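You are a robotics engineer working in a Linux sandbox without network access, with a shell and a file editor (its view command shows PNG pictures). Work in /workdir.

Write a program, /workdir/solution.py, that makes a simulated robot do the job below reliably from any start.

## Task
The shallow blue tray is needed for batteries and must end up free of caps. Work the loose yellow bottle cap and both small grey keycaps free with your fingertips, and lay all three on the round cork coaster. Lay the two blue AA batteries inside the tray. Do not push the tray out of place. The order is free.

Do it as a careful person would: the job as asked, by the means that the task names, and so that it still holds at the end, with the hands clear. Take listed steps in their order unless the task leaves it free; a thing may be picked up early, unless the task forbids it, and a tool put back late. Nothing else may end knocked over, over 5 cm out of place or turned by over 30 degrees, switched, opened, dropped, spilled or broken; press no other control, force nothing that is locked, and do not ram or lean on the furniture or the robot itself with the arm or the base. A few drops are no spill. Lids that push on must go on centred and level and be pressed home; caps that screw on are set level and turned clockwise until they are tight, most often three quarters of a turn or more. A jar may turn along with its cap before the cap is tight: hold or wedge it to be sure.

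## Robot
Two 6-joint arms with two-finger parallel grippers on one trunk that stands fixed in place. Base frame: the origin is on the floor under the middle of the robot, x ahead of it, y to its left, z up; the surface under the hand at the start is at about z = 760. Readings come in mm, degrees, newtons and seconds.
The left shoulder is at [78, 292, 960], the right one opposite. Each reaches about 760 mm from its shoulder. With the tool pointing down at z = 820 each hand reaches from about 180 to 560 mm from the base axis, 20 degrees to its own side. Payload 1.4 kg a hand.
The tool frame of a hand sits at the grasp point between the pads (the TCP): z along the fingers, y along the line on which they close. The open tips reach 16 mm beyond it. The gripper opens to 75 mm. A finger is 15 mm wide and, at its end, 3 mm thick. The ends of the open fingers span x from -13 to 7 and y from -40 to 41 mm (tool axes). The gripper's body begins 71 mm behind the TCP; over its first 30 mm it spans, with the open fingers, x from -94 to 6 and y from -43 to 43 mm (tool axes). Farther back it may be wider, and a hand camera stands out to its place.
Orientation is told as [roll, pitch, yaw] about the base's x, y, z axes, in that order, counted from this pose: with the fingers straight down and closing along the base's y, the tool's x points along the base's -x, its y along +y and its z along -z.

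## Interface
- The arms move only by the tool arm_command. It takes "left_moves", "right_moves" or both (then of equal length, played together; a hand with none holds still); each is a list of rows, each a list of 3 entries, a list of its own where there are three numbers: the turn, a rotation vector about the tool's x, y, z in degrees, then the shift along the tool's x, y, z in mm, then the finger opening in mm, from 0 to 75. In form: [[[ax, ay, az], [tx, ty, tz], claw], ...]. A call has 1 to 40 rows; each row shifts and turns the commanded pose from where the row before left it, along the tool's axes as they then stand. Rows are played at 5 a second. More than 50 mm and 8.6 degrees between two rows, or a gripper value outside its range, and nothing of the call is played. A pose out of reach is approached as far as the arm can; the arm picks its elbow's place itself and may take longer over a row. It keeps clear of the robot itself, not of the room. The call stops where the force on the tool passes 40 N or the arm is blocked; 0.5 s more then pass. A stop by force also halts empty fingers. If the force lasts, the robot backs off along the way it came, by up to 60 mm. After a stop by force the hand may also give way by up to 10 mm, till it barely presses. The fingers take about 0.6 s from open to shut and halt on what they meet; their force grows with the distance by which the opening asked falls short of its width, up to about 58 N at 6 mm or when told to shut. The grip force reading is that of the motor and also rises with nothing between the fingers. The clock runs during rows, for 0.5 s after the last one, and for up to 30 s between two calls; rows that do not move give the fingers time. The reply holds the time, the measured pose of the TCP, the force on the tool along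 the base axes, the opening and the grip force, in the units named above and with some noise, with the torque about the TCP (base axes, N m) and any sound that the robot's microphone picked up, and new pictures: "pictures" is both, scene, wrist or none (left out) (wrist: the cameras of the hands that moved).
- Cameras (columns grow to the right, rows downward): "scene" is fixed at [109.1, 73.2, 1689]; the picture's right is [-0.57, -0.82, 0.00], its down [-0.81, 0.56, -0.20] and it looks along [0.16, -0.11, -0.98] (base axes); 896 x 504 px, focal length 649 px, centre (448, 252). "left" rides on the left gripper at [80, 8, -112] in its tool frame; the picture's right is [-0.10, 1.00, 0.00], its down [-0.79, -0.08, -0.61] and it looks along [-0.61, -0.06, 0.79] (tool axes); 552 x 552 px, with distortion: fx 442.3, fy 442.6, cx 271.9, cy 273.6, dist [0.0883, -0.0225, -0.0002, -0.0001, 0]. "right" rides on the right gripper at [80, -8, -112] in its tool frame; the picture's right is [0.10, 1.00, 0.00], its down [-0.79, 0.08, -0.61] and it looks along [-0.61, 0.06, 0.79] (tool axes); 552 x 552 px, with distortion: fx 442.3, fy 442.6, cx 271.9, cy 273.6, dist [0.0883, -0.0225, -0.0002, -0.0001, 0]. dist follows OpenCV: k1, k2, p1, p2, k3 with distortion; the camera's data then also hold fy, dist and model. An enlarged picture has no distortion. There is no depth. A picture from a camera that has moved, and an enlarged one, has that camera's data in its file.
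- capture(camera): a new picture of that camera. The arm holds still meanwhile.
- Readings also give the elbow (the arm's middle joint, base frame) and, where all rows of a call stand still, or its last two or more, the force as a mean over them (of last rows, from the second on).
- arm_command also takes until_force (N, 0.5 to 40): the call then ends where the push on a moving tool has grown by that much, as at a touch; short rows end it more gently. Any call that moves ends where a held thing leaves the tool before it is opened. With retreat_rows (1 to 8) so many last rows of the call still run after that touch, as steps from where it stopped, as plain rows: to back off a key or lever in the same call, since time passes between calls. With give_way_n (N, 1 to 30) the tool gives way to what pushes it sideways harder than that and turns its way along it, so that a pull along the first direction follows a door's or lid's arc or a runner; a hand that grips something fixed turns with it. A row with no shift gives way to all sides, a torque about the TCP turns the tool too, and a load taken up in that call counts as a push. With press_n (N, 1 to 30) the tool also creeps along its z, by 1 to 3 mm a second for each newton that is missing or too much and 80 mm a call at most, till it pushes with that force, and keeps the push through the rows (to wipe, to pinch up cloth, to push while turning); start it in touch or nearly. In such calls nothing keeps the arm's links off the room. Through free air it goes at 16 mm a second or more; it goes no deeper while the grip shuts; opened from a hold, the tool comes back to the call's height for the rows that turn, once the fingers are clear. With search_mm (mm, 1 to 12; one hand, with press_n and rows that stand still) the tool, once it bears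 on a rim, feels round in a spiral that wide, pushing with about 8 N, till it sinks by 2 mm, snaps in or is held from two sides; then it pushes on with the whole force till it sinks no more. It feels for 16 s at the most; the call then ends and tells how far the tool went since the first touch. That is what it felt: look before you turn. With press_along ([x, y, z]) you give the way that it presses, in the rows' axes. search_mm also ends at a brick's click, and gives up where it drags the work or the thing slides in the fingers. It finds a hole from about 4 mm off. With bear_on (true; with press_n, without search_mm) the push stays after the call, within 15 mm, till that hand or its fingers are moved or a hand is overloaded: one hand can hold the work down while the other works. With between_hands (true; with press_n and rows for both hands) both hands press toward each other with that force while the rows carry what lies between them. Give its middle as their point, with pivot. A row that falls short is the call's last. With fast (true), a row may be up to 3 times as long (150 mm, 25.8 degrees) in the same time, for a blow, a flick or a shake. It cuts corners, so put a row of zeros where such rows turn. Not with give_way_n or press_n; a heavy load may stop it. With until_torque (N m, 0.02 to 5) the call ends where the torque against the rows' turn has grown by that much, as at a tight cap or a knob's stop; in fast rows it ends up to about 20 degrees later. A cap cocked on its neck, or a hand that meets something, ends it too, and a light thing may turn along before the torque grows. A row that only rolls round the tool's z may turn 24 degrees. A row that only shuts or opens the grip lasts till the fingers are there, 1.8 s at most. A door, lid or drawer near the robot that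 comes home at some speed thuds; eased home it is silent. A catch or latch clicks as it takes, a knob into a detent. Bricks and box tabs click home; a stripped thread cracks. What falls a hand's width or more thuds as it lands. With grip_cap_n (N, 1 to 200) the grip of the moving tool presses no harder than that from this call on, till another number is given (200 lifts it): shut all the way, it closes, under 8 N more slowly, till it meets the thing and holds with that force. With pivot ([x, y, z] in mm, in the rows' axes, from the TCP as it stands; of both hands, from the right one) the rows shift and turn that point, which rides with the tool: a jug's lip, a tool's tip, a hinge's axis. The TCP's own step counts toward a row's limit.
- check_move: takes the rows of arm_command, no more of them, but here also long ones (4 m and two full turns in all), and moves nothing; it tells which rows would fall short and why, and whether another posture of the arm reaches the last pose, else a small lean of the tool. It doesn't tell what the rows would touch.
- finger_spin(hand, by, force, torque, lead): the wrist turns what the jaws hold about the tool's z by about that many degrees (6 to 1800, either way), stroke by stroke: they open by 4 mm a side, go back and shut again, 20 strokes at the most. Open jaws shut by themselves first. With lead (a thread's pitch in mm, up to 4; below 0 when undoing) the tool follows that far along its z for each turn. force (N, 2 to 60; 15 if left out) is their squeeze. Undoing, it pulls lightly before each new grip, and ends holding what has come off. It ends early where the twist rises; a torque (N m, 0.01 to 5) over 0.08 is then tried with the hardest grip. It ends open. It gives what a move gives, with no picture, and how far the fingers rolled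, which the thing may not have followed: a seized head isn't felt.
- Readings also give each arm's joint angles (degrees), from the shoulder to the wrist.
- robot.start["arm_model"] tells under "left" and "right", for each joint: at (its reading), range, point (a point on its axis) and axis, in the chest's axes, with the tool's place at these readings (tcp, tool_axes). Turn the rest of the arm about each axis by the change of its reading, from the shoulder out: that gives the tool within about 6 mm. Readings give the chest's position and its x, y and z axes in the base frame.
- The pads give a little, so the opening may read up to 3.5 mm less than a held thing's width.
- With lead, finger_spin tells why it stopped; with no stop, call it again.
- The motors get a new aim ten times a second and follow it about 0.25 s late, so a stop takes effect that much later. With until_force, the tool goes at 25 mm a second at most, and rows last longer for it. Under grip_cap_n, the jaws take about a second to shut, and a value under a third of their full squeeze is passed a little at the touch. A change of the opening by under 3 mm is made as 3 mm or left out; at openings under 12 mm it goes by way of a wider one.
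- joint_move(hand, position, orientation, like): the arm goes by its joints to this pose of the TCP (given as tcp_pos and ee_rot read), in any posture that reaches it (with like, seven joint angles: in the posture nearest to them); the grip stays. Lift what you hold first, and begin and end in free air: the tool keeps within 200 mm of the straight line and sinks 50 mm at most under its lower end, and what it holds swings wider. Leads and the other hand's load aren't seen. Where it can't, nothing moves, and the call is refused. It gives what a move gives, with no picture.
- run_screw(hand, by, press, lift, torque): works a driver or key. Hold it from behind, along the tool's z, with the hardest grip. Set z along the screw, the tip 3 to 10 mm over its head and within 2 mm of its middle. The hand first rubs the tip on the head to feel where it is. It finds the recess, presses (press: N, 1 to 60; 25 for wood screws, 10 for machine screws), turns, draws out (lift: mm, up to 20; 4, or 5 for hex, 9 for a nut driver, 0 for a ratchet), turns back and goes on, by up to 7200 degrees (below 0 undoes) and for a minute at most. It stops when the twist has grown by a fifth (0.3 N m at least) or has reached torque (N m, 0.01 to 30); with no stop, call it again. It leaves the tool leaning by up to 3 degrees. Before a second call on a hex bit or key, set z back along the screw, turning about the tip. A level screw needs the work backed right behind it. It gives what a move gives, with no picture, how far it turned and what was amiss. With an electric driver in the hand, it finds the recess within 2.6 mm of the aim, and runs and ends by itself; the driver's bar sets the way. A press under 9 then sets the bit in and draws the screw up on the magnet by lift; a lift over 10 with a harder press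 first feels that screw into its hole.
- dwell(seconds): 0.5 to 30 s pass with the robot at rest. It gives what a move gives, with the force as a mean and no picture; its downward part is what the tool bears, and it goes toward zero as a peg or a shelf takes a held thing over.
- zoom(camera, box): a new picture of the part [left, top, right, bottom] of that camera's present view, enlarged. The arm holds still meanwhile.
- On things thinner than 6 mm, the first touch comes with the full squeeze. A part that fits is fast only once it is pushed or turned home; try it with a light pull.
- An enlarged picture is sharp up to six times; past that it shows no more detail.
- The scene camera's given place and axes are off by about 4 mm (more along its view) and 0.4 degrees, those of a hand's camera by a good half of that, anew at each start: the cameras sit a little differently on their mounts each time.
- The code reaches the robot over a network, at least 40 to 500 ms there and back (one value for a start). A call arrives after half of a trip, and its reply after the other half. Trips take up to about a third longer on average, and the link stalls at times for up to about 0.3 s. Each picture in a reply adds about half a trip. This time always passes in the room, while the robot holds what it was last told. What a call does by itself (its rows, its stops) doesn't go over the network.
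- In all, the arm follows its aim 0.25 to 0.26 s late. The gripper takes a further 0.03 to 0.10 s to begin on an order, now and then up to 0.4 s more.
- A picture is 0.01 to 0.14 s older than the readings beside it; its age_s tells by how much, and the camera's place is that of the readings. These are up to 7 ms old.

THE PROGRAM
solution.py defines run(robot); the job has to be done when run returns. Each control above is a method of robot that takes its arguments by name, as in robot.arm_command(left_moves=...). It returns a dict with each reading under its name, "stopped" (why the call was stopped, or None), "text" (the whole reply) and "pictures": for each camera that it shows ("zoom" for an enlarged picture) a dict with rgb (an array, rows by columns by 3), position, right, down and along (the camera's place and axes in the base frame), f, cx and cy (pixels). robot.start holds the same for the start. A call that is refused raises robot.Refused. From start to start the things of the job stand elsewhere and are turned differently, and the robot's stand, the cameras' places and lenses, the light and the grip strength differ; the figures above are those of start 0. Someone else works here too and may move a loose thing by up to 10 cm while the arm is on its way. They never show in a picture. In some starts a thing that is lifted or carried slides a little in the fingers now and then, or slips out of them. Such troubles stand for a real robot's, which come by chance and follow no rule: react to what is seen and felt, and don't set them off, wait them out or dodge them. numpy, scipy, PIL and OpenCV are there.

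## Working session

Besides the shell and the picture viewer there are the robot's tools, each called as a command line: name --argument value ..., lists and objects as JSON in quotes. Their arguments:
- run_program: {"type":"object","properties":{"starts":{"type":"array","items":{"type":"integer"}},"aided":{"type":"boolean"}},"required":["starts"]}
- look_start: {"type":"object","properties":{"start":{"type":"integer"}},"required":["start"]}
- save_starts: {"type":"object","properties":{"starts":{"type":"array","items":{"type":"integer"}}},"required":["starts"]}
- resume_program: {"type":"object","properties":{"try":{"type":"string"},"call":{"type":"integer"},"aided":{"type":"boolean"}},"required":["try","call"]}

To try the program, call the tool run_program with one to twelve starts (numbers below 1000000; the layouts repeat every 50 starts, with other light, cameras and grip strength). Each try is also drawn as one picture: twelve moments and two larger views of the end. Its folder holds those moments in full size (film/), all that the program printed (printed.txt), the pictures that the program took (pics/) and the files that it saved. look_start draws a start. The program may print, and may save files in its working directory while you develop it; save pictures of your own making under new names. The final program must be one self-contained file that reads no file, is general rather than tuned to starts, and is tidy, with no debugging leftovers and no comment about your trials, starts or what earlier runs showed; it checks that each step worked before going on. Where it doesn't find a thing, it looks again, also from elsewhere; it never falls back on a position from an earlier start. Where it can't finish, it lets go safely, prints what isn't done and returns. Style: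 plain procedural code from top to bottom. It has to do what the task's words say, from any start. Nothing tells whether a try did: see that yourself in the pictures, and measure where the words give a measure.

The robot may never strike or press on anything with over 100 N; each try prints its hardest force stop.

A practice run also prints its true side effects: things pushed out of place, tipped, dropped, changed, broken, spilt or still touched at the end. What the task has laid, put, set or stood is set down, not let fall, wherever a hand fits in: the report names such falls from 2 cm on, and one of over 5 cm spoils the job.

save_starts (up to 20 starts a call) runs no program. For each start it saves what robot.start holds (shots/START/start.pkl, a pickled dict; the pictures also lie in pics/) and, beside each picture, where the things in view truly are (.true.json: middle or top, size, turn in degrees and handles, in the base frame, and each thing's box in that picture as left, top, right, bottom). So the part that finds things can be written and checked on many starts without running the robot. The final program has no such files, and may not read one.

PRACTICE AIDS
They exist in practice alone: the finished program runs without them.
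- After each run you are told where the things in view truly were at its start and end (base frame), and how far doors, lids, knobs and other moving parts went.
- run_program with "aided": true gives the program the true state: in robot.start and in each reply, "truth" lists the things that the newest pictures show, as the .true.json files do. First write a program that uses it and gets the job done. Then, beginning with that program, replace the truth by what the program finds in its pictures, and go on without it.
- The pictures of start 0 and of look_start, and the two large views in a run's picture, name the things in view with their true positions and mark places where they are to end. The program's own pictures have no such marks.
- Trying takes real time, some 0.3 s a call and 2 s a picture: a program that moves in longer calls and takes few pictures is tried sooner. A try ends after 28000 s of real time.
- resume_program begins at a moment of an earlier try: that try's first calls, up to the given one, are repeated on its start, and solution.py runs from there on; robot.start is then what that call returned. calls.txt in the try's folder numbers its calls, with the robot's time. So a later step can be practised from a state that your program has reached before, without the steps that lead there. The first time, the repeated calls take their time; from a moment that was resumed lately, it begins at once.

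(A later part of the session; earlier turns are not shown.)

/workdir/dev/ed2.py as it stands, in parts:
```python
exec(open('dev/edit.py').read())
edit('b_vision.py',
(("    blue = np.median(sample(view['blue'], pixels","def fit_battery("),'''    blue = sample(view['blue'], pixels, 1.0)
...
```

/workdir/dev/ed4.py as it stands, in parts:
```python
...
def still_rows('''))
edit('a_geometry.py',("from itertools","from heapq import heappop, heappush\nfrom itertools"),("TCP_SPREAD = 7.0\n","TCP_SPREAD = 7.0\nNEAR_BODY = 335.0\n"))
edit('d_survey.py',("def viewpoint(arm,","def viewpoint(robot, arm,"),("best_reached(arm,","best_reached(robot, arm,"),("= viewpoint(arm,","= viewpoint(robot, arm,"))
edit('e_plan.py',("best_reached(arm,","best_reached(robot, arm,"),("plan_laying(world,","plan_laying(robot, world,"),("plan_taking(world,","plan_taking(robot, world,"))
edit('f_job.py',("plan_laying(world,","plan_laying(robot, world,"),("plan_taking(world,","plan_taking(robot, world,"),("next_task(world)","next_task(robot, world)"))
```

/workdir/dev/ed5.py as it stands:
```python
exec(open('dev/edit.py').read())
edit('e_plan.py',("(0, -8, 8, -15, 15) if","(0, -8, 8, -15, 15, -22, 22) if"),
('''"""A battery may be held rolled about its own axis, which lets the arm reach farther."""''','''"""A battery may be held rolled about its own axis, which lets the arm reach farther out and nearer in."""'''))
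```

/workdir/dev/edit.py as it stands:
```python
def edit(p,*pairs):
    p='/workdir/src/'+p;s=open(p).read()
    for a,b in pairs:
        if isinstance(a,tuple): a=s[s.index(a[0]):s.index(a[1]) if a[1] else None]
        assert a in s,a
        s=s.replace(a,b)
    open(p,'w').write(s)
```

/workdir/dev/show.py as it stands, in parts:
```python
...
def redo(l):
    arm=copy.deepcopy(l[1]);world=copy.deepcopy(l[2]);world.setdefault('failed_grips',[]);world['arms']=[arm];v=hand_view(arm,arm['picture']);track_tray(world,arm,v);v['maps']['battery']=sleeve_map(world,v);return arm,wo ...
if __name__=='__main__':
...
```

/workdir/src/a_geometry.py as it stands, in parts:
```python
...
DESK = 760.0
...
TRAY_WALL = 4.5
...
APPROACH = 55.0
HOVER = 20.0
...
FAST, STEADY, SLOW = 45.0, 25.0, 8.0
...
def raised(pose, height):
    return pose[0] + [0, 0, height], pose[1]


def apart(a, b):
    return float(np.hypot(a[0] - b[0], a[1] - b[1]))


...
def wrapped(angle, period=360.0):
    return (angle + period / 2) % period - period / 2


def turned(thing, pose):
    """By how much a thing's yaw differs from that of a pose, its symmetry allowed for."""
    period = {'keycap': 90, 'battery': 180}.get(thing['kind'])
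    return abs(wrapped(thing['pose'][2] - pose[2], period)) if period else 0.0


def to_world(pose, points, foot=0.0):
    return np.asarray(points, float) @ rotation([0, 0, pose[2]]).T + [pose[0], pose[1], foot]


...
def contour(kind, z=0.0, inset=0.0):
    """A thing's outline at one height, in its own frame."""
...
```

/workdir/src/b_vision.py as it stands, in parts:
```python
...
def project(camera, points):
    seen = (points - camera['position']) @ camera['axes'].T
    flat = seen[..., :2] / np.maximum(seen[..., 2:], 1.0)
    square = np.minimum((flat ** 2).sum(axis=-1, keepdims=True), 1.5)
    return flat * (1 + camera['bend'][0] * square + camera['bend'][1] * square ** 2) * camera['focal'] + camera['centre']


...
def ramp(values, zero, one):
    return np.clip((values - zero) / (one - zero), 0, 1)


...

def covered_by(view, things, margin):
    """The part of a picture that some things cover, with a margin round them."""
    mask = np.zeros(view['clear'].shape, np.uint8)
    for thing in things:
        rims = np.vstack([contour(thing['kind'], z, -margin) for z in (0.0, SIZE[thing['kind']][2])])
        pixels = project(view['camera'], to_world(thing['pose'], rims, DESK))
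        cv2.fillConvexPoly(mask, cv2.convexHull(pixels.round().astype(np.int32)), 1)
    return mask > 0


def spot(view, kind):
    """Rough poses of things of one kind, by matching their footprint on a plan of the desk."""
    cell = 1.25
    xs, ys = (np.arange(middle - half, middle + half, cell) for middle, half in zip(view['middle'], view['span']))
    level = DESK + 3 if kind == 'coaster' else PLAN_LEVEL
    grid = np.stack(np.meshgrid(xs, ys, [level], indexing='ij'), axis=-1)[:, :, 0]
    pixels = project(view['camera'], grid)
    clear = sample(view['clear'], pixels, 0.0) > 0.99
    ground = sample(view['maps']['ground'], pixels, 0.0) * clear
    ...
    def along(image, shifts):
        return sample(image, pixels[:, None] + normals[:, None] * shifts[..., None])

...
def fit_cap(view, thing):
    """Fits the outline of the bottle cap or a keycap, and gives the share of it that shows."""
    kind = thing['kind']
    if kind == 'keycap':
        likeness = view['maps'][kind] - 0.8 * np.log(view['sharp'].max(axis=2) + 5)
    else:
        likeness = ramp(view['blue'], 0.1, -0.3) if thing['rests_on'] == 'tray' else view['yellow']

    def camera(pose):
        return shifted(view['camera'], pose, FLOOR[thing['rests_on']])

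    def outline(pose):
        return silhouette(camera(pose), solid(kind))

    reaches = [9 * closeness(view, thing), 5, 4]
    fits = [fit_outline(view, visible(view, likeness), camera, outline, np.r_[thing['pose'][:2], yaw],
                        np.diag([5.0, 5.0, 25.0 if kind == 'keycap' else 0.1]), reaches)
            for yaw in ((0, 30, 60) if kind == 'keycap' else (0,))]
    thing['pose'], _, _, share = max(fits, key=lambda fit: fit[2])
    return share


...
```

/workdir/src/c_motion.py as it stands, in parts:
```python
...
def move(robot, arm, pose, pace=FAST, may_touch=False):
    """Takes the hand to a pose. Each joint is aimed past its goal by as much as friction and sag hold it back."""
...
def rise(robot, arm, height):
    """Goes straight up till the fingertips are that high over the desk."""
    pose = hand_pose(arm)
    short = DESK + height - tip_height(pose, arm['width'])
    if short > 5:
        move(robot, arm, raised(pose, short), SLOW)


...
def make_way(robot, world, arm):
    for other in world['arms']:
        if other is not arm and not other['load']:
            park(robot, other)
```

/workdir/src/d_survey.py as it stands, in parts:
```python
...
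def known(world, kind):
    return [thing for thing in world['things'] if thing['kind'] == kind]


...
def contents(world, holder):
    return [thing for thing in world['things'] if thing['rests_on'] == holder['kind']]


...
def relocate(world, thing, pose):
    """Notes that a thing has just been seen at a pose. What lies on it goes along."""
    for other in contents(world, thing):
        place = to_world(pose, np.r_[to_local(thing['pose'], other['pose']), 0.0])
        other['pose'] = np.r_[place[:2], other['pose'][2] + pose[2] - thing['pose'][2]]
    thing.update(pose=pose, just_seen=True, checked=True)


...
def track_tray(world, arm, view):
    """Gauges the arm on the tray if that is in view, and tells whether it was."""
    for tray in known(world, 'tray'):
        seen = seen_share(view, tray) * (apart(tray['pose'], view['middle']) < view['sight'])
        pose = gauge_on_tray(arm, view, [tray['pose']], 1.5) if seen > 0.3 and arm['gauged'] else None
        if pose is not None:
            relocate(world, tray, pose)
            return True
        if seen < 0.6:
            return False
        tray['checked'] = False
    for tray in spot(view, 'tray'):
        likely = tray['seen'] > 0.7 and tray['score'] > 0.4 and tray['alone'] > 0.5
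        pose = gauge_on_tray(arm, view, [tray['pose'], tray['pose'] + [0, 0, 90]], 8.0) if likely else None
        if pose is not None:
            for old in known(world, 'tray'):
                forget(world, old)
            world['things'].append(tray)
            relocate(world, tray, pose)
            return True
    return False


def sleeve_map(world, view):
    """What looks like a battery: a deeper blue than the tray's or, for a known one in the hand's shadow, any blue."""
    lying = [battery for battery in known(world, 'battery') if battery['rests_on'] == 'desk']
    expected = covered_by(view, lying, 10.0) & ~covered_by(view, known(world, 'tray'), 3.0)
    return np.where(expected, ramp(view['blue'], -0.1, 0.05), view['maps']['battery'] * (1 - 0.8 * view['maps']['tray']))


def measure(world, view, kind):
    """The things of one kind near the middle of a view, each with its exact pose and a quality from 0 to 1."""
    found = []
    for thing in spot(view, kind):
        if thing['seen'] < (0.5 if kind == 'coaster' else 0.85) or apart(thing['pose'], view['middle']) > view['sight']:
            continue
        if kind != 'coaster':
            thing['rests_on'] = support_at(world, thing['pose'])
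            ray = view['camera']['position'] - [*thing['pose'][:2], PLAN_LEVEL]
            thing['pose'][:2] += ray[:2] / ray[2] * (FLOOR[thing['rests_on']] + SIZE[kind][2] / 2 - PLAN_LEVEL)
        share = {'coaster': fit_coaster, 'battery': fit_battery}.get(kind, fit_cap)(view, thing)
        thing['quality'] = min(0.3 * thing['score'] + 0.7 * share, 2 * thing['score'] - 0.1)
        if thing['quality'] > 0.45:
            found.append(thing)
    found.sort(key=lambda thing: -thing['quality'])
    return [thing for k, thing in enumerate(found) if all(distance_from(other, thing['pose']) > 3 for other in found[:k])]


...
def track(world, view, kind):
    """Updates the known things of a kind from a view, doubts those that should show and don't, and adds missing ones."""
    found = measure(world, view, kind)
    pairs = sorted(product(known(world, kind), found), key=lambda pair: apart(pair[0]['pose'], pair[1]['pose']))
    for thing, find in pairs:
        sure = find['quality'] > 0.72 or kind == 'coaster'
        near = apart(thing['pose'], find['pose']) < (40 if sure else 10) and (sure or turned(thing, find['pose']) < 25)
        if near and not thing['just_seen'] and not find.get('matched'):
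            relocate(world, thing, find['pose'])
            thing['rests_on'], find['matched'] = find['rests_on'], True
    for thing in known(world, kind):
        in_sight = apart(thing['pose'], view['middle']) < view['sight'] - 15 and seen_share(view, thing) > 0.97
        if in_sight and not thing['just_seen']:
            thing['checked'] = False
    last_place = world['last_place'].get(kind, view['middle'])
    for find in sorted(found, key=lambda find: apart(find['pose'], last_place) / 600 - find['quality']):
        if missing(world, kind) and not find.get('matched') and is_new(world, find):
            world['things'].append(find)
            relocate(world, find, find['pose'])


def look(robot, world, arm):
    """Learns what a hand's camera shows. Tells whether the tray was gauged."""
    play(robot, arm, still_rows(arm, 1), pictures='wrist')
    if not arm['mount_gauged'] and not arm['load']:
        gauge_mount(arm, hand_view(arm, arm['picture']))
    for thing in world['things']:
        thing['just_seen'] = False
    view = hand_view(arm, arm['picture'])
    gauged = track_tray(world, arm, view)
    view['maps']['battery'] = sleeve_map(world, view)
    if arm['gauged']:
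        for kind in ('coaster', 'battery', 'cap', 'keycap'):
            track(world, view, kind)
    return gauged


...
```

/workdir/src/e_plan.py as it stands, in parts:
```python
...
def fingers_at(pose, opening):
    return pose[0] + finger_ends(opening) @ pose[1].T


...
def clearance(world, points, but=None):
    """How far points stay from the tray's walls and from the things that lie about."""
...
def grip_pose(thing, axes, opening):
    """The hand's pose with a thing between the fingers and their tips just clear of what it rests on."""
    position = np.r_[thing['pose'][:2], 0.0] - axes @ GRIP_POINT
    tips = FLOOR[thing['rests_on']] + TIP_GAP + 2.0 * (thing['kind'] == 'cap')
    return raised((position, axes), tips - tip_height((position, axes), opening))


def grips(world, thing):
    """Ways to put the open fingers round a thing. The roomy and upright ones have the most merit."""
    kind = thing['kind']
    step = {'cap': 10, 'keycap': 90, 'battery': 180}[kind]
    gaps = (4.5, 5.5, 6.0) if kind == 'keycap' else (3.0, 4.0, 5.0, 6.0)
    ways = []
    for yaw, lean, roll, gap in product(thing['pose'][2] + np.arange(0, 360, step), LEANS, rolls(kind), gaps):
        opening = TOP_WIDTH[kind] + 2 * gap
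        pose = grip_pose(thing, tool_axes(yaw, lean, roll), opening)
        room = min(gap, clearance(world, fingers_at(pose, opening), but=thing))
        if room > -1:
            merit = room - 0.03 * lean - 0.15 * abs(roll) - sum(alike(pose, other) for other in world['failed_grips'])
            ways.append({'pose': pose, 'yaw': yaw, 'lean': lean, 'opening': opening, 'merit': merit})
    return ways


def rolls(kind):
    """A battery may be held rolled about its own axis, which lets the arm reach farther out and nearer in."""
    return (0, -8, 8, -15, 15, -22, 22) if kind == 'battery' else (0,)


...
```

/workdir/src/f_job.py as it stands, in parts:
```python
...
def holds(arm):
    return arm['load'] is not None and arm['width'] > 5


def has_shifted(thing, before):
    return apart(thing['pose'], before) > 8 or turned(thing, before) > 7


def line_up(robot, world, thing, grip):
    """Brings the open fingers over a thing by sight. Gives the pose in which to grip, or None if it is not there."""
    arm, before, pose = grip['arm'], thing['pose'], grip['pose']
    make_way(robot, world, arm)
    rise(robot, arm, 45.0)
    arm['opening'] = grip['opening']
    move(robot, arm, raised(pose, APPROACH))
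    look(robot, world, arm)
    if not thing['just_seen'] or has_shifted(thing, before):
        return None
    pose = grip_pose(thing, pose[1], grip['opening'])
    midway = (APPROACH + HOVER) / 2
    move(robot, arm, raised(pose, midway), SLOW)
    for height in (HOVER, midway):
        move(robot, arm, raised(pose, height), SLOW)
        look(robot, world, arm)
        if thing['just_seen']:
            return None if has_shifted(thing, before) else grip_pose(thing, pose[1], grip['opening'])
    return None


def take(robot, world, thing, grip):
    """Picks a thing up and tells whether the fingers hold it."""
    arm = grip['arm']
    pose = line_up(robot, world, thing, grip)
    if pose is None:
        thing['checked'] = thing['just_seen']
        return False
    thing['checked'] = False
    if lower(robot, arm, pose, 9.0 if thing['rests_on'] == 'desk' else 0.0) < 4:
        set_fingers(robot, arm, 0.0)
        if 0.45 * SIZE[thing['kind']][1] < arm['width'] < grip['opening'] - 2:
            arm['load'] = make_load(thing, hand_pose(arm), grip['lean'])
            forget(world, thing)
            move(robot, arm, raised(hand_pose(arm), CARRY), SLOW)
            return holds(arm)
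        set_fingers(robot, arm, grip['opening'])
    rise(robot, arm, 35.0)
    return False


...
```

View /workdir/dev/v.png

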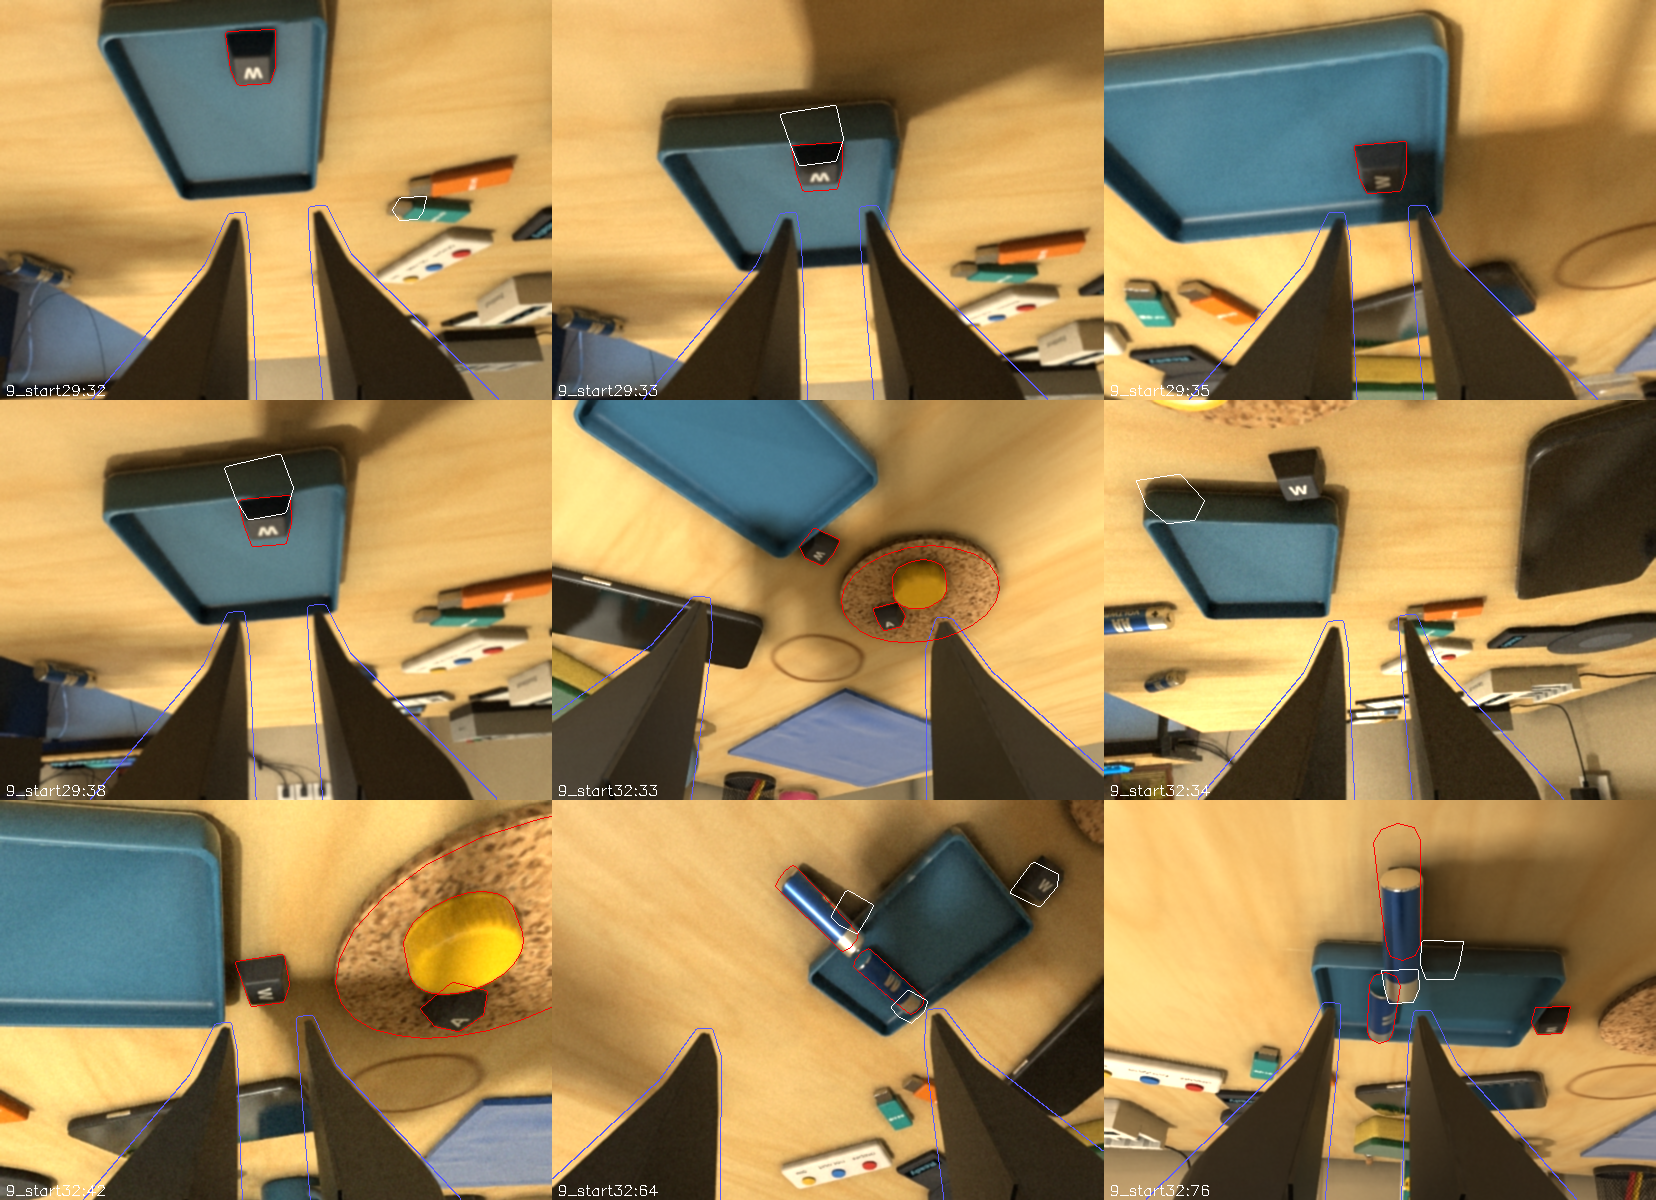

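```bash
cd /workdir && export OMP_NUM_THREADS=1 && cat > dev/ed6.py <<'E'
exec(open('dev/edit.py').read())
edit('a_geometry.py',
(("def turned(","def to_world("),'''def turned(thing, yaw):
    """By how much a thing is turned from a yaw, its symmetry allowed for."""
    period = {'keycap': 90, 'battery': 180}.get(thing['kind'])
    return abs(wrapped(thing['pose'][2] - yaw, period)) if period else 0.0


'''))
edit('b_vision.py',
(("def covered_by(","def spot("),'''def covered_by(view, things, margin, levels=(0.0, 14.0)):
    """The part of a picture that the outlines of some things cover, widened by a margin and between two levels."""
    mask = np.zeros(view['clear'].shape, np.uint8)
    for thing in things:
        rims = np.vstack([contour(thing['kind'], z, -margin) for z in levels])
        pixels = project(view['camera'], to_world(thing['pose'], rims, DESK))
        cv2.fillConvexPoly(mask, cv2.convexHull(pixels.round().astype(np.int32)), 1)
    return mask > 0


'''),
("if thing['rests_on'] == 'tray' else view['yellow']\n","if thing['rests_on'] == 'tray' else view['yellow']\n    if thing['rests_on'] == 'tray':\n        likeness = np.where(view['over_rim'], likeness, np.nan)\n"))
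edit('d_survey.py',
('''    """Notes that a thing has just been seen at a pose. What lies on it goes along."""
    for other in contents(world, thing):
''','''    """Notes that a thing has just been seen at a pose. What lies on it goes along; with the tray, the gauge, all does."""
    others = [other for other in world['things'] if other is not thing]
    for other in others if thing['kind'] == 'tray' else contents(world, thing):
'''),
("            world['things'].append(tray)\n            relocate(world, tray, pose)\n","            world['things'].append(dict(tray, pose=pose, just_seen=True, checked=True))\n"),
("turned(thing, find['pose']) < 25","turned(thing, find['pose'][2]) < 25"),
(("def sleeve_map(","def measure("),'''def add_context(world, view):
    """Notes what shows over the tray's rim, and what looks like a battery: a deeper blue than the tray's, or any blue
    where one is known to lie, since it pales in the hand's shadow."""
    trays, maps = known(world, 'tray'), view['maps']
    view['over_rim'] = covered_by(view, trays, -TRAY_WALL, (14.0, 30.0))
    lying = [battery for battery in known(world, 'battery') if battery['rests_on'] == 'desk']
    expected = covered_by(view, lying, 10.0) & ~covered_by(view, trays, 3.0)
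    maps['battery'] = np.where(expected, ramp(view['blue'], -0.1, 0.05), maps['battery'] * (1 - 0.8 * maps['tray']))


'''),
("    view['maps']['battery'] = sleeve_map(world, view)\n","    add_context(world, view)\n"))
edit('e_plan.py',
("'opening': opening, 'merit': merit})","'opening': opening, 'room': room, 'merit': merit})"),
("def rolls(",'''def adjusted(world, thing, grip):
    """A grip's pose for where the thing now lies, or None if that calls for a new plan."""
    pose = grip_pose(thing, grip['pose'][1], grip['opening'])
    roomy = clearance(world, fingers_at(pose, grip['opening']), but=thing) > min(grip['room'], 4.0) - 1.5
    return pose if roomy and apart(pose[0], grip['pose'][0]) < 22 and turned(thing, grip['yaw']) < 7 else None


def rolls('''))
edit('f_job.py',
(("def has_shifted(","def take("),'''def line_up(robot, world, thing, grip):
    """Brings the open fingers over a thing by sight. Gives the pose in which to grip, or None if it is not there."""
    arm = grip['arm']
    make_way(robot, world, arm)
    rise(robot, arm, 45.0)
    arm['opening'] = grip['opening']
    move(robot, arm, raised(grip['pose'], APPROACH))
    look(robot, world, arm)
    pose = adjusted(world, thing, grip)
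    if not thing['just_seen'] or pose is None:
        return None
    midway = (APPROACH + HOVER) / 2
    move(robot, arm, raised(pose, midway), SLOW)
    for height in (HOVER, midway):
        move(robot, arm, raised(pose, height), SLOW)
        look(robot, world, arm)
        if thing['just_seen']:
            return adjusted(world, thing, dict(grip, pose=pose))
    return None


'''),
("""            return True
        if holds(arm):
""","""            return True
        else:
            arm['load']['hull'][:, 0] += 3.0 * np.sign(arm['load']['hull'][:, 0] - arm['load']['hull'][:, 0].mean())
        if holds(arm):
"""))
E
python dev/ed6.py; sed -i "s/v\['maps'\]\['battery'\]=sleeve_map(world,v)/add_context(world,v)/" dev/show.py; python dev/show.py 019_start29:32 019_start29:33 019_start29:38 014_start6:10 014_start7:10 016_start23:11; grep -E "V(9|10|11) " runs/016_start23/dev.txt | cut -c1-130;  grep -E "V(9|10) " runs/016_start24/dev.txt | cut -c1-130; python dev/show.py 019_start29:33 019_start29:38 016_start23:11 016_start24:10 019_start32:10 016_start20:20 | tail -4
```

```text
019_start29:32 key[520, -18, -3] q0.89 s0.64 a1.00 v1.00; key[609, -161, 85] q0.46 s0.34 a0.72 v1.00
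019_start29:33 key[518, -20, -3] q0.81 s0.63 a0.92 v1.00; key[519, -8, 77] q0.76 s0.51 a0.53 v1.00
019_start29:38 key[517, -7, -3] q0.82 s0.52 a0.54 v1.00; key[516, -20, -3] q0.79 s0.63 a0.95 v1.00
014_start6:10 cap[449, -78, 0] q0.80 s0.78 a0.60 v1.00
014_start7:10 bat[522, -124, -88] q0.56 s0.70 a0.79 v1.00; bat[498, -120, 82] q0.51 s0.69 a0.65 v1.00; cap[513, -32, 0] q0.63 s0.76 a0.62 v1.00; key[487, -128, 55] q0.51 s0.31 a0.38 v1.00
016_start23:11 bat[554, -168, -66] q0.57 s0.58 a0.72 v1.00; cap[513, -82, 0] q0.66 s0.76 a0.66 v1.00; key[554, -191, 29] q0.58 s0.55 a0.60 v1.00
 V9 r - tra[510,-48,0] cap[510,-73,0] key[495,-20,88] key[525,-21,0] coa[368,92,0] bat[554,-183,33]* bat[447,-190,-45]*
 V10 l G tra[512,-55,0]* cap[512,-81,0]* key[497,-27,89] key[527,-27,0] coa[368,92,0] bat[558,-189,34]* bat[449,-199,-38]*
 V11 l G tra[512,-55,0]* cap[513,-82,0]* key[497,-27,89] key[527,-27,0]? coa[368,92,0] bat[558,-189,34] bat[449,-199,-38]
 V9 r - tra[392,50,-1] cap[399,24,0] key[377,78,0] key[407,77,-1] coa[335,291,0] bat[408,-140,-96]* bat[314,-161,-25]*
 V10 l G tra[392,47,-1]* cap[391,22,0]* key[378,75,-1]? key[408,74,-2] coa[335,291,0] bat[408,-140,-96] bat[314,-161,-25]
016_start23:11 bat[554, -168, -66] q0.57 s0.58 a0.72 v1.00; cap[513, -82, 0] q0.66 s0.76 a0.66 v1.00; key[554, -191, 29] q0.58 s0.55 a0.60 v1.00
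016_start24:10 cap[391, 22, 0] q0.99 s0.95 a0.70 v1.00
019_start32:10 cap[489, -31, 0] q0.86 s0.80 a0.71 v1.00
016_start20:20 key[374, -5, -1] q0.76 s0.68 a1.00 v1.00; key[526, 29, 20] q0.50 s0.54 a0.30 v0.98
```

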